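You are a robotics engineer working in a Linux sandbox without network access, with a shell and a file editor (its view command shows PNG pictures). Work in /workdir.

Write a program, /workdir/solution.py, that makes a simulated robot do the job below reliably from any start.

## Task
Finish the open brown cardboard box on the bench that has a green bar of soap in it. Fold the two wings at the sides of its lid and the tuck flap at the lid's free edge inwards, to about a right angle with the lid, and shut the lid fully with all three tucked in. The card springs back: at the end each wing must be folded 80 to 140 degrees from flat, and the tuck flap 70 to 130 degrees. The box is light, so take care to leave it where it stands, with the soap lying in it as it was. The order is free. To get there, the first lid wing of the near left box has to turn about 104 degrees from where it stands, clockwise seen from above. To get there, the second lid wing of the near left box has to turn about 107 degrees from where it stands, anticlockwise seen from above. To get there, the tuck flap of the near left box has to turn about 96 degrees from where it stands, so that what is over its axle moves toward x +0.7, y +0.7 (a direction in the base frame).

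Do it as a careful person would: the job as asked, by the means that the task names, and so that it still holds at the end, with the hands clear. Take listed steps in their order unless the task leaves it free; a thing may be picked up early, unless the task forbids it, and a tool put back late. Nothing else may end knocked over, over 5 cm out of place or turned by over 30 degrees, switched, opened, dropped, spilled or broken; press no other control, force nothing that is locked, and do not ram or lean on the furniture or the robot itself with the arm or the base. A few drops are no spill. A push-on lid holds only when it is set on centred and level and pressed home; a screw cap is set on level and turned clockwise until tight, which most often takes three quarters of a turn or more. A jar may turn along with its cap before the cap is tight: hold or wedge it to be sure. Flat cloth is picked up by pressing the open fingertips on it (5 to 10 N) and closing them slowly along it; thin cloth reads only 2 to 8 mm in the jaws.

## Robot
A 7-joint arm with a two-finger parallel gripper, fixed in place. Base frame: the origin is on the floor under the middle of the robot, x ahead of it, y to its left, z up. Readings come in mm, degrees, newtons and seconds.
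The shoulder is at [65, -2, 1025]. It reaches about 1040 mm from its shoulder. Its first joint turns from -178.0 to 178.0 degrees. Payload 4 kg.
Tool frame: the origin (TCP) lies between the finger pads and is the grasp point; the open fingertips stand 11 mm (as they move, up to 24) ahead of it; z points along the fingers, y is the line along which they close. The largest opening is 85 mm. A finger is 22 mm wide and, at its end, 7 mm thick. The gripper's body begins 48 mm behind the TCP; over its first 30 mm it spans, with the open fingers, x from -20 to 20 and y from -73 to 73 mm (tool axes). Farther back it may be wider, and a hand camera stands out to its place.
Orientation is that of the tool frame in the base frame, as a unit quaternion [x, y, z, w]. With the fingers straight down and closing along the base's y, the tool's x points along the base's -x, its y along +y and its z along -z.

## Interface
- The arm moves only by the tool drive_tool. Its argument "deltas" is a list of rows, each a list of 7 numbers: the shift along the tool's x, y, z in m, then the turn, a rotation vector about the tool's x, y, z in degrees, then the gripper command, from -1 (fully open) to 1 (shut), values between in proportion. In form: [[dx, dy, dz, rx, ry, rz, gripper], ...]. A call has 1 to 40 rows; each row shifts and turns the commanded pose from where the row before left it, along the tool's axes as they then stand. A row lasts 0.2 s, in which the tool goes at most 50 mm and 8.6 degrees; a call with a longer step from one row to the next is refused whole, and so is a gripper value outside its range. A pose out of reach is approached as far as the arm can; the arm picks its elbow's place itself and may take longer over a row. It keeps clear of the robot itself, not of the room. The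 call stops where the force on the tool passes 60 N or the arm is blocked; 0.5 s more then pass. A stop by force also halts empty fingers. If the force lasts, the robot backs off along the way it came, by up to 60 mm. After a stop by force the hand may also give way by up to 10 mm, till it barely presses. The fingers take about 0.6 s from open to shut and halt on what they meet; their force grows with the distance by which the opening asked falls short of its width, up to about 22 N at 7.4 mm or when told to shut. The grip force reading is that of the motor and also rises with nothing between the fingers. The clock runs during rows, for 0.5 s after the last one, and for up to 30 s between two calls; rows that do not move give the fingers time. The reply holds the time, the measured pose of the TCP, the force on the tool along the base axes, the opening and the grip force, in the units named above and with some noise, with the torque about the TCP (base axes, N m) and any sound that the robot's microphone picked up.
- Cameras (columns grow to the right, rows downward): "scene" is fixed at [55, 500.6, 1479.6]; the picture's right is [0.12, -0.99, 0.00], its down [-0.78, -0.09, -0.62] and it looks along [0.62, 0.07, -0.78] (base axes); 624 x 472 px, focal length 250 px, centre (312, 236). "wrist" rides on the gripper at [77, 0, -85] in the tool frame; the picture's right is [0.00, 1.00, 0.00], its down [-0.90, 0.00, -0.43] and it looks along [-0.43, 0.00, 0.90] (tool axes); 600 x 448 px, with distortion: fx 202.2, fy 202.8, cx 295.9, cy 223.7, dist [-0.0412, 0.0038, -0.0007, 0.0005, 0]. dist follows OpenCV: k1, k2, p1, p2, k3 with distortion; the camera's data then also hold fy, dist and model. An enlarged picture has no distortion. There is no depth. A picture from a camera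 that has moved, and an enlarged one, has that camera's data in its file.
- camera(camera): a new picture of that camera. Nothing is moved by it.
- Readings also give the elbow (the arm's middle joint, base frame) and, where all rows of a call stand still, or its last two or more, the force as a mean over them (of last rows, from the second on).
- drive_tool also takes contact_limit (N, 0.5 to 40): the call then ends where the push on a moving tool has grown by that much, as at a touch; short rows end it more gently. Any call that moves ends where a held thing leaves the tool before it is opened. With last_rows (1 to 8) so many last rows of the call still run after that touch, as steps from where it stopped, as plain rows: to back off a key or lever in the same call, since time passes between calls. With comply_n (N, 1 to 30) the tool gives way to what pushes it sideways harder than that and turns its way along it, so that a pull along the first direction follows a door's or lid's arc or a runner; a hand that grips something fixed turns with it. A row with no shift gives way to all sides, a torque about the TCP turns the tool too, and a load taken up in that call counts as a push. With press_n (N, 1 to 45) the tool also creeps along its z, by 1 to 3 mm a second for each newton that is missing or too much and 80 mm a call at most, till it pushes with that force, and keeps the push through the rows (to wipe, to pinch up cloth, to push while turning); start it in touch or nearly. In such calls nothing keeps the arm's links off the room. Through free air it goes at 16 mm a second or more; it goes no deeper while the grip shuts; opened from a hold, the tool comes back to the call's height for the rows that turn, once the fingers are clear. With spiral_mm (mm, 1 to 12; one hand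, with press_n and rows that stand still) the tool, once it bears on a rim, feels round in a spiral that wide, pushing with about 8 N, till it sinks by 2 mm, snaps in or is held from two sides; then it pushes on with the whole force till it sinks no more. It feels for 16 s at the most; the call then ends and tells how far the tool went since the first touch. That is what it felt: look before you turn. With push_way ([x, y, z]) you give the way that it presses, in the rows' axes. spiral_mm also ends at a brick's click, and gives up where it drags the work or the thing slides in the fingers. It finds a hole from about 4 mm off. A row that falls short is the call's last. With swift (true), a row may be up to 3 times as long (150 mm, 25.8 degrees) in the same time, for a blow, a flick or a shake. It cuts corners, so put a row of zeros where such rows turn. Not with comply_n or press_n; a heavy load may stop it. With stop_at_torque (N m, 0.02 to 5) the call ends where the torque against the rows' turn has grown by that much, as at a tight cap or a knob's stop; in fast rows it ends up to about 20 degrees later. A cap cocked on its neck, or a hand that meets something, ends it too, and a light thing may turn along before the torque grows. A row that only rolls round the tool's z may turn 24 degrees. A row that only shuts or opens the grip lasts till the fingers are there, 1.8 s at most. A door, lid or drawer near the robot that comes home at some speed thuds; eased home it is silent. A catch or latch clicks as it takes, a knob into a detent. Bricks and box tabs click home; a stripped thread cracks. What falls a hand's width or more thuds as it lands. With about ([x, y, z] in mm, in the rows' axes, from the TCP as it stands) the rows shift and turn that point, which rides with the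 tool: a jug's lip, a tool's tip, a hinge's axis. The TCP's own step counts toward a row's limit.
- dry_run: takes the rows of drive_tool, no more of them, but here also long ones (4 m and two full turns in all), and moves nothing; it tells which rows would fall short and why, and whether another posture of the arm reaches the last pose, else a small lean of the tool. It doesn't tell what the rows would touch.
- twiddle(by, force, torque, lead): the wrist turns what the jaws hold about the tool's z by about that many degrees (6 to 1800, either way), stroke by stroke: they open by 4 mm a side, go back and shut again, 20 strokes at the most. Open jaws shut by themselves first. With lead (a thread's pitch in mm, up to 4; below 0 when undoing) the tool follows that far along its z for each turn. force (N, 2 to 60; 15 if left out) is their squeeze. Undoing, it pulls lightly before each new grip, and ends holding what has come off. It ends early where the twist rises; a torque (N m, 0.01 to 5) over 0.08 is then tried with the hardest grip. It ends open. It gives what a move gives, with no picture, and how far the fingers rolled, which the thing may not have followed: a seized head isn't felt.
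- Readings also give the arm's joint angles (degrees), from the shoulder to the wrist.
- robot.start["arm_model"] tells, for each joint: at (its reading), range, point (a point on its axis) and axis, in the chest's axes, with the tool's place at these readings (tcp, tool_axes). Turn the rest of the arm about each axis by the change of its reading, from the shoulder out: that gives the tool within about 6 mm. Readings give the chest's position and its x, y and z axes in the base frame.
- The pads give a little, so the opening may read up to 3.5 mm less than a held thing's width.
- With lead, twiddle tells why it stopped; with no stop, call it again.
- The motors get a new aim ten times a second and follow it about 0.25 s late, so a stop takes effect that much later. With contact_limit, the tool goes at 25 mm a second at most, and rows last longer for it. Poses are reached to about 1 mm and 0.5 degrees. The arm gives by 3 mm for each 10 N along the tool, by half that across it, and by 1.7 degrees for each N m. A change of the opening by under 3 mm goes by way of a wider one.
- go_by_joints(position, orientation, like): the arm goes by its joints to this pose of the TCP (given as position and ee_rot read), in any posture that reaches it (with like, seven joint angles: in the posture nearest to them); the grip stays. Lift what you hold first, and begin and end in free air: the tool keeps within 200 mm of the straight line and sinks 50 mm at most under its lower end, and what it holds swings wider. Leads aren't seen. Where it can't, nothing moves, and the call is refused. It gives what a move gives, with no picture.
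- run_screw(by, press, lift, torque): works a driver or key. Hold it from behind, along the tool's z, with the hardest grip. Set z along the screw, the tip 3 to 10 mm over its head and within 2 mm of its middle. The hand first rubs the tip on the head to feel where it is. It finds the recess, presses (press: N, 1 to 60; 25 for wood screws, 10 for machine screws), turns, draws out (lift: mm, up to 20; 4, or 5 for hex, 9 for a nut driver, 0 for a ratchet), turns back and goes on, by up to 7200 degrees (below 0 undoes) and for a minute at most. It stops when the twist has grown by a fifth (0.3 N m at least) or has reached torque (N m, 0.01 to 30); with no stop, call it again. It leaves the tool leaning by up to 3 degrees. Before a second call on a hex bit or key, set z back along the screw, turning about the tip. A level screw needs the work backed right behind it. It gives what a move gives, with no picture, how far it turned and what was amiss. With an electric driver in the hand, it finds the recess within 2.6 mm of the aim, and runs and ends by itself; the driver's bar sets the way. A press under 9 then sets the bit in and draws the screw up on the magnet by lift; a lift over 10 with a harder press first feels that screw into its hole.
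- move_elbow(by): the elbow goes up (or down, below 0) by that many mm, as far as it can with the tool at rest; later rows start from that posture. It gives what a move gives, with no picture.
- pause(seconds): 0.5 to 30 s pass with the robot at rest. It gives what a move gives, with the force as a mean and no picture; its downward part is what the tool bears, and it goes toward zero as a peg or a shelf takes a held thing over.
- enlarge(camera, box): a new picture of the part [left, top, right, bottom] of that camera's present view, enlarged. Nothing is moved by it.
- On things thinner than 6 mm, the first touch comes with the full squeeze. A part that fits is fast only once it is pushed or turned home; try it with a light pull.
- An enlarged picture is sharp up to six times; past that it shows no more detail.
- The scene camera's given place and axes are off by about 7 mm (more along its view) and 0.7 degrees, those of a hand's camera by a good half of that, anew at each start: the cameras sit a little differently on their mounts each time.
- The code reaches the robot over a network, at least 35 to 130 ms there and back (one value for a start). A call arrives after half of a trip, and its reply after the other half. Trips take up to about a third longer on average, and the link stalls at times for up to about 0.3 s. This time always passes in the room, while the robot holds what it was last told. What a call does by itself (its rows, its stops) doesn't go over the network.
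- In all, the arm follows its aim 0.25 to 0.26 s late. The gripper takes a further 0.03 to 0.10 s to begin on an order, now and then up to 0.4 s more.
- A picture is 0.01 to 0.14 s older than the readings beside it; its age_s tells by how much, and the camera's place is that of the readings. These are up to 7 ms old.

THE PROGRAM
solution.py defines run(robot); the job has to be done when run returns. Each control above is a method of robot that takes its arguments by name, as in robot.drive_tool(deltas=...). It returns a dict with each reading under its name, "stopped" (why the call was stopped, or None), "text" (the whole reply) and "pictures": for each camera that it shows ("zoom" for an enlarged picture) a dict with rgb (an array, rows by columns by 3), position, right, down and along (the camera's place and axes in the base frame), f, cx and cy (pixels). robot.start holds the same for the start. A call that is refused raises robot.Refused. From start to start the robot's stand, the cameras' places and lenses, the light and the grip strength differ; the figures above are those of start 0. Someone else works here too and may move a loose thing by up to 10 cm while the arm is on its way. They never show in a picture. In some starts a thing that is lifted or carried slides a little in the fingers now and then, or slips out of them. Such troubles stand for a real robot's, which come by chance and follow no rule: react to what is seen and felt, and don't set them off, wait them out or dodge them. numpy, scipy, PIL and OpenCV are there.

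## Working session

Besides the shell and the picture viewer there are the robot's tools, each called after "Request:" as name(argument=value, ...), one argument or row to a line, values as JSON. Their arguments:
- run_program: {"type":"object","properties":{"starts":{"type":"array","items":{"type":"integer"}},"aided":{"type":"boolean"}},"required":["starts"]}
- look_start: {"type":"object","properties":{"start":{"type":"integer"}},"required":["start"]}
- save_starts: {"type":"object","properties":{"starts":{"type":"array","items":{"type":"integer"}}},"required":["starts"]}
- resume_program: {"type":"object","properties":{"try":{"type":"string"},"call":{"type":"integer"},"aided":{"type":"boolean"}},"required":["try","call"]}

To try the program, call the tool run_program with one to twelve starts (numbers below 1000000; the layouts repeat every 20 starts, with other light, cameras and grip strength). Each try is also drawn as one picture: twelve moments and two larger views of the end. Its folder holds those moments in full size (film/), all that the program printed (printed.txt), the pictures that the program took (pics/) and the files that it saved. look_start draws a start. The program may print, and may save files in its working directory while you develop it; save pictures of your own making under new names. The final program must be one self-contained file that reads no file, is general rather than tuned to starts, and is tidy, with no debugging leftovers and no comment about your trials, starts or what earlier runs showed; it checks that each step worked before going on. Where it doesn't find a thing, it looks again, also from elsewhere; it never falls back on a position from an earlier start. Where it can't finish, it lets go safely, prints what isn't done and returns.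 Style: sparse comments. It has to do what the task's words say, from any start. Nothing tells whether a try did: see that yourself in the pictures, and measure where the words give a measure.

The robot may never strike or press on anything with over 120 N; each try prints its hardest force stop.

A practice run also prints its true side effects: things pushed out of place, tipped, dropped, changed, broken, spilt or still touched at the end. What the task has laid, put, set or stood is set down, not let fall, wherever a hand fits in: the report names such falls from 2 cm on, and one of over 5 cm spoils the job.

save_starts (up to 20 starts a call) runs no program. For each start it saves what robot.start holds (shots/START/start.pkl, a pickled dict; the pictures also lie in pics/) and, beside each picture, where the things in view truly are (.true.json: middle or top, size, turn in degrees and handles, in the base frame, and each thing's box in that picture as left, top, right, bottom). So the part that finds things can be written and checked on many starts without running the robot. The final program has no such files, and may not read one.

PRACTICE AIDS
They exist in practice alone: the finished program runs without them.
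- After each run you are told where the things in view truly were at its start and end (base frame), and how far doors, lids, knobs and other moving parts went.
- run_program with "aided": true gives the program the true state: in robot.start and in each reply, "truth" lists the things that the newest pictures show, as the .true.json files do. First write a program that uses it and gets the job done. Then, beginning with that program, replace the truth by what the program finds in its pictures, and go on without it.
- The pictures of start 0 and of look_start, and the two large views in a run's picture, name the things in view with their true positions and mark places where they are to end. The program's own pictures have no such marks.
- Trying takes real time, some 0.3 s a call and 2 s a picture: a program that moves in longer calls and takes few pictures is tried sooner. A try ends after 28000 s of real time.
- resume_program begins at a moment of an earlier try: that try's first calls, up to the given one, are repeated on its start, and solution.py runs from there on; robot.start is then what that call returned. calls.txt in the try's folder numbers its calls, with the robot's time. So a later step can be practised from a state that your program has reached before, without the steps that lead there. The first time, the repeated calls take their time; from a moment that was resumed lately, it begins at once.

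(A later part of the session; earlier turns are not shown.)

Request:
run_program(
  starts=[4,15,12,8,19,23],
  aided=true,
)

```text
start 4: the program ran to its end; ended at 130 s after 71 calls; force stops 0; side effects: none; picture: runs/011_start4/film.png
truly, at the start (base frame, mm): first lid wing of the near left box middle [428.0, 480.0, 819.0], turned to 6.0 degrees (shut 90.0, open 0.0); second lid wing of the near left box middle [550.0, 357.0, 819.0], turned to 3.0 degrees (shut 90.0, open 0.0); tuck flap of the near left box middle [482.0, 412.0, 884.0], turned to 4.0 degrees (shut 90.0, open 0.0); lid of the near left box middle [488.0, 417.0, 823.0], turned to -8.0 degrees (shut 90.0, open -10.0)
truly, at the end (base frame, mm): second lid wing of the near left box middle [569.0, 408.0, 758.0], turned to 111.6 degrees (shut 90.0, open 0.0); tuck flap of the near left box middle [557.0, 488.0, 763.0], turned to 115.9 degrees (shut 90.0, open 0.0); lid of the near left box middle [526.0, 456.0, 775.0], turned to 89.1 degrees (shut 90.0, open -10.0); rim fold of the near left box middle [564.0, 494.0, 775.0], turned to 89.9 degrees (shut 90.0, open 0.0); second side wall of the near left box middle [580.0, 407.0, 748.0], turned to 89.1 degrees (shut 90.0, open 0.0); second back ear of the near left box middle [530.0, 385.0, 748.0], turned to 93.4 degrees (shut 90.0, open 0.0); second front ear of the near left box middle [601.0, 458.0, 749.0], turned to 89.2 degrees (shut 90.0, open 0.0); back wall of the near left box middle [491.0, 420.0, 748.0], turned to 91.0 degrees (shut 90.0, open 0.0); locking flap of the near left box middle [562.0, 493.0, 748.0], turned to 89.9 degrees (shut 90.0, open 0.0); front wall of the near left box middle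 [565.0, 496.0, 748.0], turned to 89.5 degrees (shut 90.0, open 0.0); cardboard box middle [528.0, 458.0, 721.0], turned 46.0 degrees; first side wall of the near left box middle [476.0, 508.0, 748.0], turned to 89.1 degrees (shut 90.0, open 0.0)
truly, parts that move: first lid wing of the near left box turns from 90 (shut) to 0 (open) degrees: 6 at the start, 6 to 122.3 on the way, 110.6 at the end; second lid wing of the near left box turns from 90 (shut) to 0 (open) degrees: 3 at the start, 3 to 122.4 on the way, 111.6 at the end; tuck flap of the near left box turns from 90 (shut) to 0 (open) degrees: 4 at the start, 3.7 to 125.3 on the way, 115.9 at the end; lid of the near left box turns from 90 (shut) to -10 (open) degrees: -8 at the start, -15.4 to 89.1 on the way, 89.1 at the end; rim fold of the near left box turns from 90 (shut) to 0 (open) degrees: 90 at the start, 89.9 to 90 on the way, 89.9 at the end; back wall of the near left box turns from 90 (shut) to 0 (open) degrees: 90 at the start, 87.9 to 91.1 on the way, 91 at the end; first side wall of the near left box turns from 90 (shut) to 0 (open) degrees: 90.5 at the start, 89.1 to 90.5 on the way, 89.1 at the end; second side wall of the near left box turns from 90 (shut) to 0 (open) degrees: 90.5 at the start, 89.1 to 90.5 on the way, 89.1 at the end

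start 15: the program ran to its end; ended at 124 s after 71 calls; force stops 0; side effects: none; picture: runs/011_start15/film.png
truly, at the start (base frame, mm): first lid wing of the near left box middle [464.0, 445.0, 819.0], turned to 6.0 degrees (shut 90.0, open 0.0); second lid wing of the near left box middle [585.0, 322.0, 819.0], turned to 3.0 degrees (shut 90.0, open 0.0); tuck flap of the near left box middle [517.0, 376.0, 884.0], turned to 4.0 degrees (shut 90.0, open 0.0); lid of the near left box middle [523.0, 382.0, 823.0], turned to -8.0 degrees (shut 90.0, open -10.0)
truly, at the end (base frame, mm): second lid wing of the near left box middle [606.0, 373.0, 758.0], turned to 109.3 degrees (shut 90.0, open 0.0); tuck flap of the near left box middle [594.0, 453.0, 762.0], turned to 113.8 degrees (shut 90.0, open 0.0); lid of the near left box middle [563.0, 421.0, 775.0], turned to 89.2 degrees (shut 90.0, open -10.0); rim fold of the near left box middle [601.0, 460.0, 775.0], turned to 89.9 degrees (shut 90.0, open 0.0); second side wall of the near left box middle [616.0, 372.0, 748.0], turned to 89.1 degrees (shut 90.0, open 0.0); second back ear of the near left box middle [566.0, 350.0, 748.0], turned to 92.0 degrees (shut 90.0, open 0.0); second front ear of the near left box middle [638.0, 423.0, 749.0], turned to 89.2 degrees (shut 90.0, open 0.0); back wall of the near left box middle [528.0, 385.0, 748.0], turned to 90.9 degrees (shut 90.0, open 0.0); locking flap of the near left box middle [599.0, 458.0, 748.0], turned to 89.9 degrees (shut 90.0, open 0.0); front wall of the near left box middle [602.0, 461.0, 748.0], turned to 89.5 degrees (shut 90.0, open 0.0); cardboard box middle [565.0, 423.0, 721.0], turned 46.0 degrees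; first side wall of the near left box middle [513.0, 474.0, 748.0], turned to 89.1 degrees (shut 90.0, open 0.0)
truly, parts that move: first lid wing of the near left box turns from 90 (shut) to 0 (open) degrees: 6 at the start, 6 to 120.5 on the way, 110.6 at the end; second lid wing of the near left box turns from 90 (shut) to 0 (open) degrees: 3 at the start, 3 to 119.8 on the way, 109.3 at the end; tuck flap of the near left box turns from 90 (shut) to 0 (open) degrees: 4 at the start, 3.1 to 124.3 on the way, 113.8 at the end; lid of the near left box turns from 90 (shut) to -10 (open) degrees: -8 at the start, -12.8 to 89.2 on the way, 89.2 at the end; rim fold of the near left box turns from 90 (shut) to 0 (open) degrees: 90 at the start, 89.9 to 90 on the way, 89.9 at the end; back wall of the near left box turns from 90 (shut) to 0 (open) degrees: 90 at the start, 88.2 to 90.9 on the way, 90.9 at the end; first side wall of the near left box turns from 90 (shut) to 0 (open) degrees: 90.5 at the start, 89.1 to 90.5 on the way, 89.1 at the end; second side wall of the near left box turns from 90 (shut) to 0 (open) degrees: 90.5 at the start, 89.1 to 90.5 on the way, 89.1 at the end

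start 12: the program ran to its end; ended at 121 s after 71 calls; force stops 0; side effects: none; picture: runs/011_start12/film.png
truly, at the start (base frame, mm): first lid wing of the near left box middle [499.0, 409.0, 819.0], turned to 6.0 degrees (shut 90.0, open 0.0); second lid wing of the near left box middle [620.0, 287.0, 819.0], turned to 3.0 degrees (shut 90.0, open 0.0); tuck flap of the near left box middle [553.0, 341.0, 884.0], turned to 4.0 degrees (shut 90.0, open 0.0); lid of the near left box middle [558.0, 347.0, 823.0], turned to -8.0 degrees (shut 90.0, open -10.0)
truly, at the end (base frame, mm): second lid wing of the near left box middle [641.0, 337.0, 758.0], turned to 110.3 degrees (shut 90.0, open 0.0); tuck flap of the near left box middle [629.0, 417.0, 762.0], turned to 114.6 degrees (shut 90.0, open 0.0); lid of the near left box middle [598.0, 385.0, 775.0], turned to 89.1 degrees (shut 90.0, open -10.0); rim fold of the near left box middle [635.0, 423.0, 775.0], turned to 89.9 degrees (shut 90.0, open 0.0); second side wall of the near left box middle [651.0, 336.0, 748.0], turned to 89.1 degrees (shut 90.0, open 0.0); second back ear of the near left box middle [602.0, 314.0, 748.0], turned to 92.5 degrees (shut 90.0, open 0.0); second front ear of the near left box middle [672.0, 387.0, 749.0], turned to 89.2 degrees (shut 90.0, open 0.0); back wall of the near left box middle [563.0, 349.0, 748.0], turned to 91.0 degrees (shut 90.0, open 0.0); locking flap of the near left box middle [633.0, 422.0, 748.0], turned to 89.9 degrees (shut 90.0, open 0.0); front wall of the near left box middle [637.0, 425.0, 748.0], turned to 89.5 degrees (shut 90.0, open 0.0); cardboard box middle [599.0, 386.0, 721.0], turned 46.0 degrees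; first side wall of the near left box middle [547.0, 437.0, 748.0], turned to 89.1 degrees (shut 90.0, open 0.0)
truly, parts that move: first lid wing of the near left box turns from 90 (shut) to 0 (open) degrees: 6 at the start, 6 to 119.7 on the way, 109.5 at the end; second lid wing of the near left box turns from 90 (shut) to 0 (open) degrees: 3 at the start, 3 to 120.7 on the way, 110.3 at the end; tuck flap of the near left box turns from 90 (shut) to 0 (open) degrees: 4 at the start, 2.5 to 124.9 on the way, 114.6 at the end; lid of the near left box turns from 90 (shut) to -10 (open) degrees: -8 at the start, -12.4 to 89.1 on the way, 89.1 at the end; rim fold of the near left box turns from 90 (shut) to 0 (open) degrees: 90 at the start, 89.9 to 90 on the way, 89.9 at the end; back wall of the near left box turns from 90 (shut) to 0 (open) degrees: 90 at the start, 87.7 to 91.1 on the way, 91 at the end; first side wall of the near left box turns from 90 (shut) to 0 (open) degrees: 90.5 at the start, 89.1 to 90.5 on the way, 89.1 at the end; second side wall of the near left box turns from 90 (shut) to 0 (open) degrees: 90.5 at the start, 89.1 to 90.5 on the way, 89.1 at the end

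start 8: the program ran to its end; ended at 122 s after 71 calls; force stops 0; side effects: none; picture: runs/011_start8/film.png
truly, at the start (base frame, mm): first lid wing of the near left box middle [464.0, 445.0, 819.0], turned to 6.0 degrees (shut 90.0, open 0.0); second lid wing of the near left box middle [585.0, 322.0, 819.0], turned to 3.0 degrees (shut 90.0, open 0.0); tuck flap of the near left box middle [518.0, 376.0, 884.0], turned to 4.0 degrees (shut 90.0, open 0.0); lid of the near left box middle [523.0, 382.0, 823.0], turned to -8.0 degrees (shut 90.0, open -10.0); back wall of the near left box middle [528.0, 387.0, 748.0], turned to 90.0 degrees (shut 90.0, open 0.0); first side wall of the near left box middle [515.0, 475.0, 748.0], turned to 90.5 degrees (shut 90.0, open 0.0); bar of soap middle [566.0, 424.0, 736.0], turned -45.0 degrees; rim fold of the near left box middle [602.0, 461.0, 775.0], turned to 90.0 degrees (shut 90.0, open 0.0); second side wall of the near left box middle [617.0, 373.0, 748.0], turned to 90.5 degrees (shut 90.0, open 0.0); cardboard box middle [566.0, 424.0, 721.0], turned 45.0 degrees; locking flap of the near left box middle [600.0, 459.0, 748.0], turned to 90.0 degrees (shut 90.0, open 0.0)
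truly, at the end (base frame, mm): second lid wing of the near left box middle [605.0, 372.0, 758.0], turned to 109.4 degrees (shut 90.0, open 0.0); tuck flap of the near left box middle [594.0, 452.0, 762.0], turned to 115.0 degrees (shut 90.0, open 0.0); lid of the near left box middle [563.0, 421.0, 775.0], turned to 89.1 degrees (shut 90.0, open -10.0); rim fold of the near left box middle [601.0, 458.0, 775.0], turned to 89.9 degrees (shut 90.0, open 0.0); second side wall of the near left box middle [616.0, 371.0, 748.0], turned to 89.1 degrees (shut 90.0, open 0.0); second back ear of the near left box middle [566.0, 350.0, 748.0], turned to 93.0 degrees (shut 90.0, open 0.0); second front ear of the near left box middle [637.0, 421.0, 749.0], turned to 89.2 degrees (shut 90.0, open 0.0); back wall of the near left box middle [527.0, 385.0, 748.0], turned to 91.0 degrees (shut 90.0, open 0.0); locking flap of the near left box middle [599.0, 457.0, 748.0], turned to 89.9 degrees (shut 90.0, open 0.0); front wall of the near left box middle [602.0, 460.0, 748.0], turned to 89.5 degrees (shut 90.0, open 0.0); cardboard box middle [564.0, 422.0, 721.0], turned 45.0 degrees; first side wall of the near left box middle [513.0, 474.0, 748.0], turned to 89.1 degrees (shut 90.0, open 0.0)
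truly, parts that move: first lid wing of the near left box turns from 90 (shut) to 0 (open) degrees: 6 at the start, 6 to 121 on the way, 110.5 at the end; second lid wing of the near left box turns from 90 (shut) to 0 (open) degrees: 3 at the start, 3 to 120.9 on the way, 109.4 at the end; tuck flap of the near left box turns from 90 (shut) to 0 (open) degrees: 4 at the start, 3 to 125 on the way, 115 at the end; lid of the near left box turns from 90 (shut) to -10 (open) degrees: -8 at the start, -14.2 to 89.1 on the way, 89.1 at the end; back wall of the near left box turns from 90 (shut) to 0 (open) degrees: 90 at the start, 88.4 to 91 on the way, 91 at the end; first side wall of the near left box turns from 90 (shut) to 0 (open) degrees: 90.5 at the start, 89.1 to 90.5 on the way, 89.1 at the end; rim fold of the near left box turns from 90 (shut) to 0 (open) degrees: 90 at the start, 89.9 to 90 on the way, 89.9 at the end; second side wall of the near left box turns from 90 (shut) to 0 (open) degrees: 90.5 at the start, 89.1 to 90.5 on the way, 89.1 at the end

start 19: the program ran to its end; ended at 123 s after 71 calls; force stops 0; side effects: none; picture: runs/011_start19/film.png
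truly, at the start (base frame, mm): first lid wing of the near left box middle [464.0, 445.0, 819.0], turned to 6.0 degrees (shut 90.0, open 0.0); second lid wing of the near left box middle [585.0, 322.0, 819.0], turned to 3.0 degrees (shut 90.0, open 0.0); tuck flap of the near left box middle [517.0, 376.0, 884.0], turned to 4.0 degrees (shut 90.0, open 0.0); lid of the near left box middle [523.0, 382.0, 823.0], turned to -8.0 degrees (shut 90.0, open -10.0)
truly, at the end (base frame, mm): second lid wing of the near left box middle [604.0, 373.0, 758.0], turned to 108.7 degrees (shut 90.0, open 0.0); tuck flap of the near left box middle [594.0, 454.0, 762.0], turned to 113.2 degrees (shut 90.0, open 0.0); lid of the near left box middle [562.0, 422.0, 775.0], turned to 89.1 degrees (shut 90.0, open -10.0); rim fold of the near left box middle [601.0, 460.0, 775.0], turned to 89.9 degrees (shut 90.0, open 0.0); second side wall of the near left box middle [614.0, 372.0, 748.0], turned to 89.1 degrees (shut 90.0, open 0.0); second back ear of the near left box middle [564.0, 352.0, 748.0], turned to 93.1 degrees (shut 90.0, open 0.0); second front ear of the near left box middle [637.0, 423.0, 749.0], turned to 89.2 degrees (shut 90.0, open 0.0); back wall of the near left box middle [526.0, 387.0, 748.0], turned to 90.9 degrees (shut 90.0, open 0.0); locking flap of the near left box middle [599.0, 458.0, 748.0], turned to 89.9 degrees (shut 90.0, open 0.0); front wall of the near left box middle [602.0, 461.0, 748.0], turned to 89.5 degrees (shut 90.0, open 0.0); cardboard box middle [564.0, 424.0, 721.0], turned 44.0 degrees; first side wall of the near left box middle [513.0, 476.0, 748.0], turned to 89.1 degrees (shut 90.0, open 0.0)
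truly, parts that move: first lid wing of the near left box turns from 90 (shut) to 0 (open) degrees: 6 at the start, 6 to 119 on the way, 109.1 at the end; second lid wing of the near left box turns from 90 (shut) to 0 (open) degrees: 3 at the start, 3 to 119.6 on the way, 108.7 at the end; tuck flap of the near left box turns from 90 (shut) to 0 (open) degrees: 4 at the start, 3.3 to 123.7 on the way, 113.2 at the end; lid of the near left box turns from 90 (shut) to -10 (open) degrees: -8 at the start, -13.4 to 89.1 on the way, 89.1 at the end; rim fold of the near left box turns from 90 (shut) to 0 (open) degrees: 90 at the start, 89.9 to 90 on the way, 89.9 at the end; back wall of the near left box turns from 90 (shut) to 0 (open) degrees: 90 at the start, 87 to 91 on the way, 90.9 at the end; first side wall of the near left box turns from 90 (shut) to 0 (open) degrees: 90.5 at the start, 89.1 to 90.5 on the way, 89.1 at the end; second side wall of the near left box turns from 90 (shut) to 0 (open) degrees: 90.5 at the start, 89.1 to 90.5 on the way, 89.1 at the end

start 23: the program ran to its end; ended at 127 s after 71 calls; force stops 0; side effects: none; picture: runs/011_start23/film.png
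truly, at the start (base frame, mm): first lid wing of the near left box middle [499.0, 409.0, 819.0], turned to 6.0 degrees (shut 90.0, open 0.0); second lid wing of the near left box middle [620.0, 287.0, 819.0], turned to 3.0 degrees (shut 90.0, open 0.0); tuck flap of the near left box middle [553.0, 341.0, 884.0], turned to 4.0 degrees (shut 90.0, open 0.0); lid of the near left box middle [558.0, 347.0, 823.0], turned to -8.0 degrees (shut 90.0, open -10.0)
truly, at the end (base frame, mm): second lid wing of the near left box middle [639.0, 337.0, 758.0], turned to 110.1 degrees (shut 90.0, open 0.0); tuck flap of the near left box middle [629.0, 418.0, 762.0], turned to 108.5 degrees (shut 90.0, open 0.0); lid of the near left box middle [597.0, 386.0, 775.0], turned to 89.1 degrees (shut 90.0, open -10.0); rim fold of the near left box middle [635.0, 424.0, 775.0], turned to 89.9 degrees (shut 90.0, open 0.0); second side wall of the near left box middle [650.0, 336.0, 748.0], turned to 89.1 degrees (shut 90.0, open 0.0); second back ear of the near left box middle [600.0, 315.0, 748.0], turned to 92.7 degrees (shut 90.0, open 0.0); second front ear of the near left box middle [672.0, 387.0, 749.0], turned to 89.1 degrees (shut 90.0, open 0.0); back wall of the near left box middle [561.0, 350.0, 748.0], turned to 90.9 degrees (shut 90.0, open 0.0); locking flap of the near left box middle [633.0, 422.0, 748.0], turned to 89.9 degrees (shut 90.0, open 0.0); front wall of the near left box middle [636.0, 425.0, 748.0], turned to 89.4 degrees (shut 90.0, open 0.0); cardboard box middle [599.0, 387.0, 721.0], turned 45.0 degrees; first side wall of the near left box middle [547.0, 439.0, 748.0], turned to 89.1 degrees (shut 90.0, open 0.0)
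truly, parts that move: first lid wing of the near left box turns from 90 (shut) to 0 (open) degrees: 6 at the start, 6 to 119.1 on the way, 109.4 at the end; second lid wing of the near left box turns from 90 (shut) to 0 (open) degrees: 3 at the start, 3 to 121.4 on the way, 110.1 at the end; tuck flap of the near left box turns from 90 (shut) to 0 (open) degrees: 4 at the start, 2.6 to 119.7 on the way, 108.5 at the end; lid of the near left box turns from 90 (shut) to -10 (open) degrees: -8 at the start, -11.3 to 89.1 on the way, 89.1 at the end; rim fold of the near left box turns from 90 (shut) to 0 (open) degrees: 90 at the start, 89.9 to 90 on the way, 89.9 at the end; back wall of the near left box turns from 90 (shut) to 0 (open) degrees: 90 at the start, 84.9 to 91 on the way, 90.9 at the end; first side wall of the near left box turns from 90 (shut) to 0 (open) degrees: 90.5 at the start, 89.1 to 90.5 on the way, 89.1 at the end; second side wall of the near left box turns from 90 (shut) to 0 (open) degrees: 90.5 at the start, 89.1 to 90.5 on the way, 89.1 at the end
```

```bash
cd /workdir; for r in $(ls -d runs/*|tail -6); do echo $r; grep -E '^(over|wing-1|pre|flap|shut|l90)|REACH' $r/log.txt | cut -c1-150; done
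```

```text
runs/011_start12
over [46.9, 33.4, 20.9, 68.3, -13.7, 66.4, 9.2] [-8.0, 6.0, 3.0, 4.0, 90.0] [601.0, 389.0, 721.0] 45.0 Fz 0.5 84.9  
wing1 view1 [42.5, 69.5, 7.0, 7.7, -2.7, 117.5, 13.0] slack 27 [-7.6, 107.5, 3.0, 2.6, 89.3] [601.0, 387.0, 721.0] 46.0 Fz -0.5 85.2  REACH
wing-1 view-1 [31.1, 71.8, 5.2, 2.1, -1.5, 117.6, 18.9] slack 1 [-7.6, 108.5, 108.9, 2.6, 89.6] [600.0, 386.0, 721.0] 46.0 Fz 0.3 85.4  REACH
wing-1 [-7.6, 108.5, 108.9, 2.6, 89.6] [600.0, 386.0, 721.0] 46.0 Fz -0.6 85.4  
pre [-11.6, 108.7, 109.1, 26.7, 87.7] [599.0, 386.0, 721.0] 46.0 Fz 1.7 1.5  
pre [-10.5, 108.8, 109.2, 13.8, 88.7] [599.0, 386.0, 721.0] 46.0 Fz 0.5 85.3  
flap [-10.1, 109.2, 109.8, 113.6, 87.7] [599.0, 386.0, 721.0] 46.0 Fz 0.0 85.0  
l90 [89.0, 109.5, 110.3, 114.9, 91.1] [599.0, 386.0, 721.0] 46.0 Fz 5.9 0.3  
shut [89.1, 109.5, 110.3, 114.6, 91.0] [599.0, 386.0, 721.0] 46.0 Fz -0.1 85.2  
runs/011_start15
over [27.8, 34.0, -22.6, 68.7, 15.1, 66.0, -9.8] [-8.0, 6.0, 3.0, 4.0, 90.0] [566.0, 424.0, 721.0] 45.0 Fz -0.1 85.4  
wing1 view1 [46.3, 69.4, 0.6, 8.4, 2.3, 117.5, 7.8] slack 17 [-8.0, 108.9, 3.0, 4.0, 90.1] [566.0, 422.0, 721.0] 46.0 Fz 0.1 84.9  REACH
wing-1 view-1 [34.3, 70.1, -1.3, 6.2, 2.1, 116.5, 9.3] slack 10 [-8.1, 109.8, 110.1, 3.2, 89.7] [565.0, 423.0, 721.0] 45.0 Fz 0.6 85.1  REACH
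wing-1 [-8.1, 109.8, 110.1, 3.2, 89.7] [565.0, 423.0, 721.0] 45.0 Fz -0.4 85.1  
pre [-12.4, 109.9, 110.0, 26.5, 88.2] [564.0, 423.0, 721.0] 46.0 Fz 1.1 1.7  
pre [-9.6, 110.0, 109.9, 13.9, 89.5] [564.0, 423.0, 721.0] 46.0 Fz -0.4 84.7  
flap [-9.2, 110.4, 109.6, 113.6, 89.2] [564.0, 422.0, 721.0] 46.0 Fz -0.6 85.0  
l90 [89.1, 110.6, 109.3, 113.9, 90.9] [565.0, 423.0, 721.0] 46.0 Fz 1.5 0.0 stopped in row 8: the force on the tool changed by as much as was asked; t
shut [89.2, 110.6, 109.3, 113.8, 90.9] [565.0, 423.0, 721.0] 46.0 Fz -0.5 85.2  
runs/011_start19
over [27.4, 34.1, -23.5, 68.7, 15.8, 66.1, -10.3] [-8.0, 6.0, 3.0, 4.0, 90.0] [566.0, 424.0, 721.0] 45.0 Fz -0.9 85.5  
wing1 view1 [46.0, 69.4, 1.3, 8.2, 0.8, 117.4, 5.2] slack 18 [-8.0, 107.0, 3.0, 4.0, 88.6] [566.0, 423.0, 721.0] 46.0 Fz 0.3 84.9  REACH
wing-1 view-1 [33.5, 70.2, -3.0, 6.2, 1.8, 116.9, 2.3] slack 5 [-8.0, 108.1, 107.7, 3.3, 88.8] [564.0, 424.0, 721.0] 45.0 Fz -0.3 85.2  REACH
wing-1 [-8.0, 108.1, 107.7, 3.3, 88.8] [564.0, 424.0, 721.0] 45.0 Fz -0.7 85.2  
pre [-10.6, 108.5, 108.1, 26.6, 87.0] [563.0, 424.0, 721.0] 44.0 Fz 0.5 1.8  
pre [-10.7, 108.5, 108.1, 13.5, 87.4] [563.0, 424.0, 721.0] 44.0 Fz -0.1 85.4  
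flap [-10.8, 108.9, 108.5, 113.0, 87.2] [563.0, 424.0, 721.0] 44.0 Fz -0.5 84.9  
l90 [89.1, 109.1, 108.7, 113.4, 91.0] [564.0, 424.0, 721.0] 44.0 Fz 4.9 0.0  
shut [89.1, 109.1, 108.7, 113.2, 90.9] [564.0, 424.0, 721.0] 44.0 Fz 0.3 85.1  
runs/011_start23
over [48.0, 33.7, 23.1, 68.1, -15.1, 66.7, 10.0] [-8.0, 6.0, 3.0, 4.0, 90.0] [601.0, 389.0, 721.0] 45.0 Fz 0.3 85.2  
wing-1 view-1 [31.7, 72.4, -23.2, 2.2, 28.5, 117.1, 22.7] slack 5 [-7.0, 108.6, 109.0, 3.0, 89.6] [599.0, 388.0, 721.0] 45.0 Fz -0.4 85.0  REACH
wing-1 [-7.0, 108.6, 109.0, 3.0, 89.6] [599.0, 388.0, 721.0] 45.0 Fz 0.0 85.0  
pre [-7.1, 108.7, 109.2, 24.8, 84.9] [598.0, 387.0, 721.0] 45.0 Fz -0.3 1.5  
pre [-7.1, 108.8, 109.3, 11.4, 87.3] [598.0, 387.0, 721.0] 45.0 Fz 0.3 84.7  
flap [-10.0, 109.1, 109.7, 108.8, 87.9] [598.0, 387.0, 721.0] 45.0 Fz -0.4 85.2  
l90 [89.1, 109.4, 110.0, 108.6, 91.0] [599.0, 387.0, 721.0] 45.0 Fz 1.3 0.1 stopped in row 8: the force on the tool changed by as much as was asked; t
shut [89.1, 109.4, 110.1, 108.5, 90.9] [599.0, 387.0, 721.0] 45.0 Fz 0.1 85.1  
runs/011_start4
over [58.2, 32.5, 24.9, 70.8, -15.8, 65.7, 11.1] [-8.0, 6.0, 3.0, 4.0, 90.0] [530.0, 460.0, 721.0] 45.0 Fz 0.6 85.2  
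wing1 view1 [50.1, 69.3, 1.6, 8.2, -0.7, 117.4, 2.1] slack 6 [-7.3, 108.4, 3.0, 3.7, 89.6] [530.0, 458.0, 721.0] 46.0 Fz 0.4 85.2  REACH
wing-1 view-1 [38.7, 69.9, -3.3, 7.4, 4.0, 117.2, 5.3] slack 8 [-7.6, 109.6, 110.1, 3.8, 89.8] [528.0, 458.0, 721.0] 45.0 Fz 0.3 85.3  REACH
wing-1 [-7.6, 109.6, 110.1, 3.8, 89.8] [528.0, 458.0, 721.0] 45.0 Fz -0.3 85.3  
pre [-15.4, 109.8, 110.4, 28.6, 89.8] [528.0, 458.0, 721.0] 46.0 Fz 1.3 1.6  
pre [-9.9, 109.9, 110.6, 15.4, 89.3] [528.0, 458.0, 721.0] 46.0 Fz 0.6 84.9  
flap [-9.1, 110.3, 111.2, 115.3, 87.9] [528.0, 458.0, 721.0] 46.0 Fz 0.0 85.5  
l90 [89.0, 110.5, 111.6, 116.2, 91.1] [528.0, 458.0, 721.0] 46.0 Fz 5.3 0.0  
shut [89.1, 110.6, 111.6, 115.9, 91.0] [528.0, 458.0, 721.0] 46.0 Fz -0.6 85.0  
runs/011_start8
over [53.0, 32.9, 23.8, 69.8, -15.0, 66.1, 10.2] [-8.0, 6.0, 3.0, 4.0, 90.0] [566.0, 424.0, 721.0] 45.0 Fz -0.8 85.1  
wing1 view1 [48.0, 69.1, 7.0, 8.7, -0.9, 117.1, 15.1] slack 14 [-8.1, 109.9, 3.0, 3.2, 89.9] [566.0, 423.0, 721.0] 45.0 Fz 0.5 85.1  REACH
wing-1 view-1 [34.9, 71.4, 0.7, 3.4, 1.1, 118.5, 9.8] slack 4 [-7.7, 110.2, 109.1, 3.1, 89.9] [564.0, 423.0, 721.0] 45.0 Fz 0.3 85.3  REACH
wing-1 [-7.7, 110.2, 109.1, 3.1, 89.9] [564.0, 423.0, 721.0] 45.0 Fz -0.6 85.3  
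pre [-14.2, 110.3, 109.2, 27.6, 89.7] [564.0, 422.0, 721.0] 45.0 Fz 2.2 1.9  
pre [-9.6, 110.3, 109.2, 14.3, 89.7] [564.0, 422.0, 721.0] 45.0 Fz 1.0 84.8  
flap [-9.0, 110.5, 109.3, 114.0, 88.4] [564.0, 422.0, 721.0] 45.0 Fz 0.4 85.2  
l90 [89.1, 110.5, 109.4, 115.2, 91.0] [564.0, 422.0, 721.0] 45.0 Fz 5.8 0.1  
shut [89.1, 110.5, 109.4, 115.0, 91.0] [564.0, 422.0, 721.0] 45.0 Fz -0.3 85.3  
```

```bash
cd /workdir && ls -la . src dev runs | head -80 && cat src/a_head.py && cat src/c_arm.py
```

```text
.:
total 10288
drwxr-xr-x  8 agent agent    4096 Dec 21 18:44 .
drwxr-xr-x 22 root  root     4096 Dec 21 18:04 ..
drwxr-xr-x  3 agent agent    4096 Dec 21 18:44 dev
-rw-r--r--  1 agent agent 1980818 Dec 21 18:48 m.png
-rw-r--r--  1 agent agent 1597202 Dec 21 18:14 m0.png
-rw-r--r--  1 agent agent 2188462 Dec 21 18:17 m1.png
-rw-r--r--  1 agent agent 1629492 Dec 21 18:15 m2.png
-rw-r--r--  1 agent agent 1560106 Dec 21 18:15 m3.png
-rw-r--r--  1 agent agent 1531820 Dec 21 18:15 m4.png
drwxr-xr-x  2 agent agent    4096 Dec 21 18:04 pics
drwxr-xr-x 17 agent agent    4096 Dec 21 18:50 runs
drwxr-xr-x 22 agent agent    4096 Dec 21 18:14 shots
-rw-r--r--  1 agent agent      45 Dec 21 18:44 solution.py
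drwxr-xr-x  2 agent agent    4096 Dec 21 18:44 src
drwxr-xr-x  3 agent agent    4096 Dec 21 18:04 start0
-rw-r--r--  1 agent agent     548 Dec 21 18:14 summ.py

dev:
total 36
drwxr-xr-x 3 agent agent 4096 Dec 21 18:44 .
drwxr-xr-x 8 agent agent 4096 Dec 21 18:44 ..
drwxr-xr-x 2 agent agent 4096 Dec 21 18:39 __pycache__
-rw-r--r-- 1 agent agent 4941 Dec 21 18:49 collect.py
-rw-r--r-- 1 agent agent 6102 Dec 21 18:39 lib.py
-rw-r--r-- 1 agent agent  773 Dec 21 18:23 mont.py
-rw-r--r-- 1 agent agent  774 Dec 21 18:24 rect.py

runs:
total 68
drwxr-xr-x 17 agent agent 4096 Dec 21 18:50 .
drwxr-xr-x  8 agent agent 4096 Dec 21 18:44 ..
drwxr-xr-x  4 agent agent 4096 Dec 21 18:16 002_start1
drwxr-xr-x  4 agent agent 4096 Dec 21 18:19 003_start1
drwxr-xr-x  4 agent agent 4096 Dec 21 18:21 004_start1
drwxr-xr-x  4 agent agent 4096 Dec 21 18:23 005_start1
drwxr-xr-x  4 agent agent 4096 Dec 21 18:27 006_start2
drwxr-xr-x  4 agent agent 4096 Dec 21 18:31 007_start2
drwxr-xr-x  4 agent agent 4096 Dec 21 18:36 008_start2
drwxr-xr-x  4 agent agent 4096 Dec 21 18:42 009_start2
drwxr-xr-x  4 agent agent 4096 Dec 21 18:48 010_start6
drwxr-xr-x  4 agent agent 4096 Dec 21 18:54 011_start12
drwxr-xr-x  4 agent agent 4096 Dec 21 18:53 011_start15
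drwxr-xr-x  4 agent agent 4096 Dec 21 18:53 011_start19
drwxr-xr-x  4 agent agent 4096 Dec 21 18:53 011_start23
drwxr-xr-x  4 agent agent 4096 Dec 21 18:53 011_start4
drwxr-xr-x  4 agent agent 4096 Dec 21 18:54 011_start8

src:
total 20
drwxr-xr-x 2 agent agent 4096 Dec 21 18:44 .
drwxr-xr-x 8 agent agent 4096 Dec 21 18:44 ..
-rw-r--r-- 1 agent agent 1105 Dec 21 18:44 a_head.py
-rw-r--r-- 1 agent agent 4495 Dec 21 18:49 c_arm.py
"""Fold in the wings and the tuck flap of the open soap box and shut its lid.

Lengths are in mm, angles in degrees. The box frame has its origin in the middle
of the box's floor, U from the lid's hinge to the front wall, V along the hinge
and W up.
"""
import cv2
import numpy as np
from scipy.spatial.transform import Rotation

U, V, W = np.eye(3)

CARD = 1.5
HALF_DEPTH, HALF_WIDTH, HEIGHT = 52.5, 71.5, 53.0
LID_LENGTH, LID_HALF_WIDTH = 99.0, 69.3
FLAP_LENGTH = 24.5
SPRING_BACK = 10.0

FULL_GAP = 85.0
TIP_AHEAD, TIP_HALF_X, TIP_HALF_Y = 24.0, 10.0, 7.0


class Unfinished(Exception):
    pass


def unit(a):
    a = np.asarray(a, float)
    return a / np.linalg.norm(a)


def sin(deg):
    return np.sin(np.radians(deg))


def cos(deg):
    return np.cos(np.radians(deg))


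def turn(axis, deg):
    return Rotation.from_rotvec(unit(axis) * np.radians(deg)).as_matrix()


def frame(z, x):
    z = unit(z)
    x = unit(x - z * (x @ z))
    return np.column_stack([x, np.cross(z, x), z])


def steps(first, last, size):
    return np.linspace(first, last, int(np.ceil(abs(last - first) / size)) + 1)


class Arm:
    """Takes the tool through poses (position, axes) in the base frame."""

    def __init__(self, robot):
        self.robot = robot
        self.read(robot.start)
        self.p, self.R = self.measured
        self.gap = FULL_GAP
        model = robot.start["arm_model"]
        joints = np.array(model["point"])
        self.shoulder = np.array(robot.start["chest position"]) + joints[0] * [1, 1, 0]
        self.span = np.linalg.norm(joints[3] - joints[1]) + np.linalg.norm(joints[5] - joints[3])
        self.hand = np.linalg.norm(model["tcp"] - joints[5])

    def read(self, reply):
        self.reply = reply
        self.measured = (np.array(reply["position"], float),
                         Rotation.from_quat(reply["ee_rot"]).as_matrix())

    def slack(self, p, R):
        """How much farther the wrist could stretch at this pose."""
        return self.span - 10 - np.linalg.norm(p - self.hand * R[:, 2] - self.shoulder)

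    def outward(self, p):
        return unit((p - self.shoulder) * [1, 1, 0])

    def move(self, poses, gap=None, mm=40.0, deg=8.0, hold=0, limit=None):
        """Returns False where a touch or the arm's reach ended the move early."""
        if gap is not None:
            self.gap = gap
        grip = 1 - 2 * self.gap / FULL_GAP
        rows, p, R = [], self.p, self.R
        for goal, axes in poses:
            shift = goal - p
            spin = Rotation.from_matrix(R.T @ axes).as_rotvec()
            n = int(max(np.linalg.norm(shift) / mm, np.degrees(np.linalg.norm(spin)) / deg)) + 1
            for _ in range(n):
                rows.append([*(R.T @ shift / n / 1000).tolist(), *np.degrees(spin / n).tolist(), grip])
                R = R @ Rotation.from_rotvec(spin / n).as_matrix()
            p = goal
        rows += [[0.0] * 6 + [grip]] * hold
        options = {"contact_limit": limit} if limit else {}
        for i in range(0, len(rows), 40):
            self.read(self.robot.drive_tool(deltas=rows[i:i + 40], **options))
            if self.reply["stopped"] or "out of reach" in self.reply["text"]:
                self.p, self.R = self.measured
                return False
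        # Rows are relative, so the pose they start from is kept near the measured one.
        spin = Rotation.from_matrix(R.T @ self.measured[1]).as_rotvec()
        self.p = (p + self.measured[0]) / 2
        self.R = R @ Rotation.from_rotvec(spin / 2).as_matrix()
        return True

    def set_gap(self, gap):
        self.move([], gap, hold=2)

    def shift(self, by, **options):
        return self.move([(self.p + by, self.R)], **options)

    def travel(self, p, R, floor, gap=None):
        """Goes to a pose without passing under the height floor, the camera swinging outward."""
        poses = []
        if self.p[2] < floor:
            poses.append(self.within_reach(np.append(self.p[:2], floor), self.R))
        over = np.append(p[:2], max(p[2], floor))
        out = self.outward(p)
        a, b = (np.degrees(np.arctan2(np.cross(out, M[:, 0])[2], out @ M[:, 0])) for M in (self.R, R))
        if abs(a - b) > 150:
            middle = ((poses[-1][0] if poses else self.p) + over) / 2
            poses.append(self.within_reach(middle, frame(-W, turn(W, (a + b) / 2) @ out)))
        if p[2] < floor:
            poses.append(self.within_reach(over, R))
        poses.append((p, R))
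        return self.move(poses, gap, hold=1)

    def within_reach(self, p, R, pivot=None):
        """Leans the hand toward the robot about pivot, then draws it in, till the pose can be reached."""
        pivot = p if pivot is None else pivot
        out = self.outward(p)
        lean = turn(np.cross(out, W), 2.5)
        for _ in range(10):
            if self.slack(p, R) >= 0:
                break
            p, R = pivot + lean @ (p - pivot), lean @ R
        for _ in range(60):
            if self.slack(p, R) >= 0:
                break
            p = p - 10 * out
        return p, R

    def swing_to(self, p, R):
        """Goes to a pose by the joints, ending with the elbow up and the last joint mid-range."""
        out = self.outward(p)
        like = [float(np.degrees(np.arctan2(out[1], out[0]))), 40, 0, 50, 0, 90, 0]
        try:
            self.read(self.robot.go_by_joints(
                position=p.tolist(), orientation=Rotation.from_matrix(R).as_quat().tolist(), like=like))
            self.p, self.R = self.measured
        except self.robot.Refused:
            self.travel(p, R, min(p[2], self.p[2]))
```

```bash
cd /workdir && cat dev/collect.py && cat dev/mont.py
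```

```text
exec(open('/workdir/src/a_head.py').read()); exec(open('/workdir/src/c_arm.py').read())
import pickle
np.set_printoptions(precision=1,suppress=True,linewidth=200)
def things(r):
    t=r.get('truth',[]); t=t['things'] if isinstance(t,dict) else t
    return {x['name'].replace(' of the near left box',''):x for x in t if 'spare' not in x['name']}
class Box:
    def __init__(s,t):
        a,b=np.array(t['first lid wing']['pivot']),np.array(t['second lid wing']['pivot'])
        v=unit((a-b)*[1,1,0]); u=np.cross(v,W); s.B=np.column_stack([u,v,W])
        s.h=np.array(t['lid']['pivot']); s.o=s.h+u*52.5; s.o[2]=721
        f=np.array(t['tuck flap']['pivot'])-s.h
        s.lid=np.degrees(np.arctan2(f@u,f[2])); s.wing={1:t['first lid wing']['now'],-1:t['second lid wing']['now']}; s.flap=t['tuck flap']['now']
    def F(s,a=None): return s.B@turn(V,s.lid if a is None else a)
def run(robot):
    arm=Arm(robot); log=open('log.txt','w'); data=[]; T={}
    def upd(r): T.update(things(r))
    def st(tag):
        upd(arm.reply); t=T
        print(tag,[t[k]['now'] if k in t else None for k in('lid','first lid wing','second lid wing','tuck flap','back wall')],t.get('cardboard box',{}).get('centre'),t.get('cardboard box',{}).get('yaw'),'Fz',arm.reply['wrist_force'][2],arm.reply['finger_gap'],arm.reply['stopped'] or '','REACH' if 'out of reach' in arm.reply['text'] else '',file=log,flush=True)
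    upd(robot.start)
    c=robot.start['pictures']['wrist']; cam0=arm.R.T@(c['position']-arm.p)
    def shot(tag,target):
        p,R=arm.measured
        cam=p+R@cam0; ax=R@arm0.T@np.column_stack([c['right'],c['down'],c['along']])
        q=(target-cam)@ax; x=c['cx']+c['f']*q[0]/q[2]; y=c['cy']+c['f']*q[1]/q[2]; h=c['f']*140/q[2]
        r=robot.enlarge(camera='wrist',box=[int(max(0,x-h*1.2)),int(max(0,y-h*.9)),int(min(600,x+h*1.2)),int(min(448,y+h*.9))])
        upd(r); data.append((tag,r['pictures']['zoom'],p,R,things(r)))
    arm0=arm.R.copy()
    def look(tag,order=(0,1,-1)):
        upd(arm.reply); b=Box(T); target=b.o+b.B@[-25,0,80]
        for k in order:
            az,pol=(0,18) if k==0 else (k*80,42)
            h=b.B@[cos(az),sin(az),0]; d=h*sin(pol)+W*cos(pol); cam=target+255*d
            R=frame(-(h*sin(pol-15)+W*cos(pol-15)),h)
            p,R=arm.within_reach(cam-R@cam0,R,cam)
            ok=arm.travel(p,R,b.o[2]+215,FULL_GAP); st(tag+' view%d %s slack %.0f'%(k,arm.reply['joint angles'],arm.slack(p,R))) if not ok else 0
            shot(tag,target)
        st(tag); return Box(T)
    b=Box(T); out=arm.outward(b.o)
    R=frame(-W+0.25*out,out); cam=b.o+W*400
    arm.swing_to(*arm.within_reach(cam-R@cam0,R,cam)); st('over %s'%arm.reply['joint angles'])
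    r=robot.camera(camera='wrist'); upd(r); data.append(('over',r['pictures']['wrist'],*arm.measured,things(r)))
    b=look('init',(0,-1,1))
    for side in (1,-1):
        F=b.F()
        def wp(th,l=56,r=26,lean=20):
            rad=F@[sin(th),side*cos(th),0]; R=frame(-F[:,2]*cos(lean)-rad*sin(lean),rad)
            return b.h+F@[0,side*LID_HALF_WIDTH,l]+r*rad-TIP_AHEAD*R[:,2],R
        a=b.wing[side]
        arm.travel(*wp(a,140),b.o[2]+215,FULL_GAP); shot('hover',b.o+b.B@[-25,0,60])
        arm.move([wp(a,110)],28); arm.move([wp(a)],limit=3); arm.set_gap(5.5); st('grip')
        arm.move([wp(x) for x in steps(a,124,6)]); st('turned')
        arm.move([wp(x) for x in steps(124,108,6)]); arm.set_gap(12); arm.move([wp(108,140)],mm=20)
        b=look('wing%d'%side,(1,0,-1) if side==1 else (-1,0,1))
    def fp(L,ang,r=5):
        R=frame(-b.F(ang)[:,2],b.B[:,1])
        return b.h+b.F(L)[:,2]*LID_LENGTH+(r-TIP_AHEAD)*-R[:,2]*1+2*TIP_AHEAD*-R[:,2],R
    a=b.lid+b.flap
    arm.travel(*fp(b.lid,a,45),b.o[2]+215,28); arm.move([fp(b.lid,a)],limit=3); arm.set_gap(3.2); st('fgrip')
    arm.move([fp(b.lid+(-16-b.lid)*k,a+(13-a)*k) for k in np.linspace(0,1,6)]); st('pre')
    arm.set_gap(20); arm.move([fp(-14,13,50)],mm=20)
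    b=look('pre',(1,-1,0))
    F=b.F(); R=F@frame(-W,U)
    def pp(n,l): return b.h+F@[n,0,LID_LENGTH+l+TIP_AHEAD],R
    def tp(th,up=0): return pp(FLAP_LENGTH*sin(th)+2,FLAP_LENGTH*cos(th)+up)
    arm.travel(*tp(b.flap,20),b.o[2]+215,0); arm.move([tp(b.flap,5)],hold=1)
    arm.move([tp(x) for x in steps(b.flap,90,8)],mm=4,limit=8); st('f90')
    arm.move([pp(26.5,-9.5)],mm=3,hold=1); st('fover')
    arm.move([pp(29,5),pp(29,40)],mm=10)
    b=look('flap',(0,-1,1))
    R=b.B@frame(-W+0.45*U,U)
    TIP=np.array([[x,y,TIP_AHEAD] for x in(-10,10) for y in(-7,7)])@R.T
    def lp(a,l=80,up=0):
        F=b.F(a); h=TIP@F[:,0]; w=np.exp((h-h.max())/1.5); w/=w.sum(); q=w@TIP
        return b.h+F@[-CARD/2-up,0,l]-q-F[:,0]*(h.max()-q@F[:,0]),R
    arm.travel(*lp(b.lid-15),b.o[2]+215,0)
    arm.move([lp(x) for x in steps(b.lid-15,66,5)]); st('l66')
    arm.move([lp(x) for x in steps(66,90,4)]+[lp(90,up=-4)],limit=7); st('l90')
    arm.shift(W*40,mm=10); b=look('shut',(0,1,-1))
    pickle.dump(data,open('data.pkl','wb'))
import sys,glob
from PIL import Image
def mont(fs,out,cols=3,w=600):
    ims=[Image.open(f).convert('RGB') if isinstance(f,str) else Image.fromarray(f) for f in fs]
    h=int(w*0.755)
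    m=Image.new('RGB',(w*cols,h*((len(ims)+cols-1)//cols)))
    for i,a in enumerate(ims):
        k=min(w/a.width,h/a.height)
        m.paste(a.resize((int(a.width*k),int(a.height*k)),Image.LANCZOS),(w*(i%cols),h*(i//cols)))
    m.save(out)
if __name__=='__main__':
    run=sorted(glob.glob('/workdir/runs/*'))[-1] if sys.argv[1]=='last' else glob.glob('/workdir/runs/'+sys.argv[1]+'*')[0]
    fs=sorted(glob.glob(run+'/pics/*'+sys.argv[2]+'.png'))
    if len(sys.argv)>5: fs=eval('fs['+sys.argv[5]+']')
    print(run,len(fs)); mont(fs,'/workdir/m.png',int(sys.argv[3]),int(sys.argv[4]))
```

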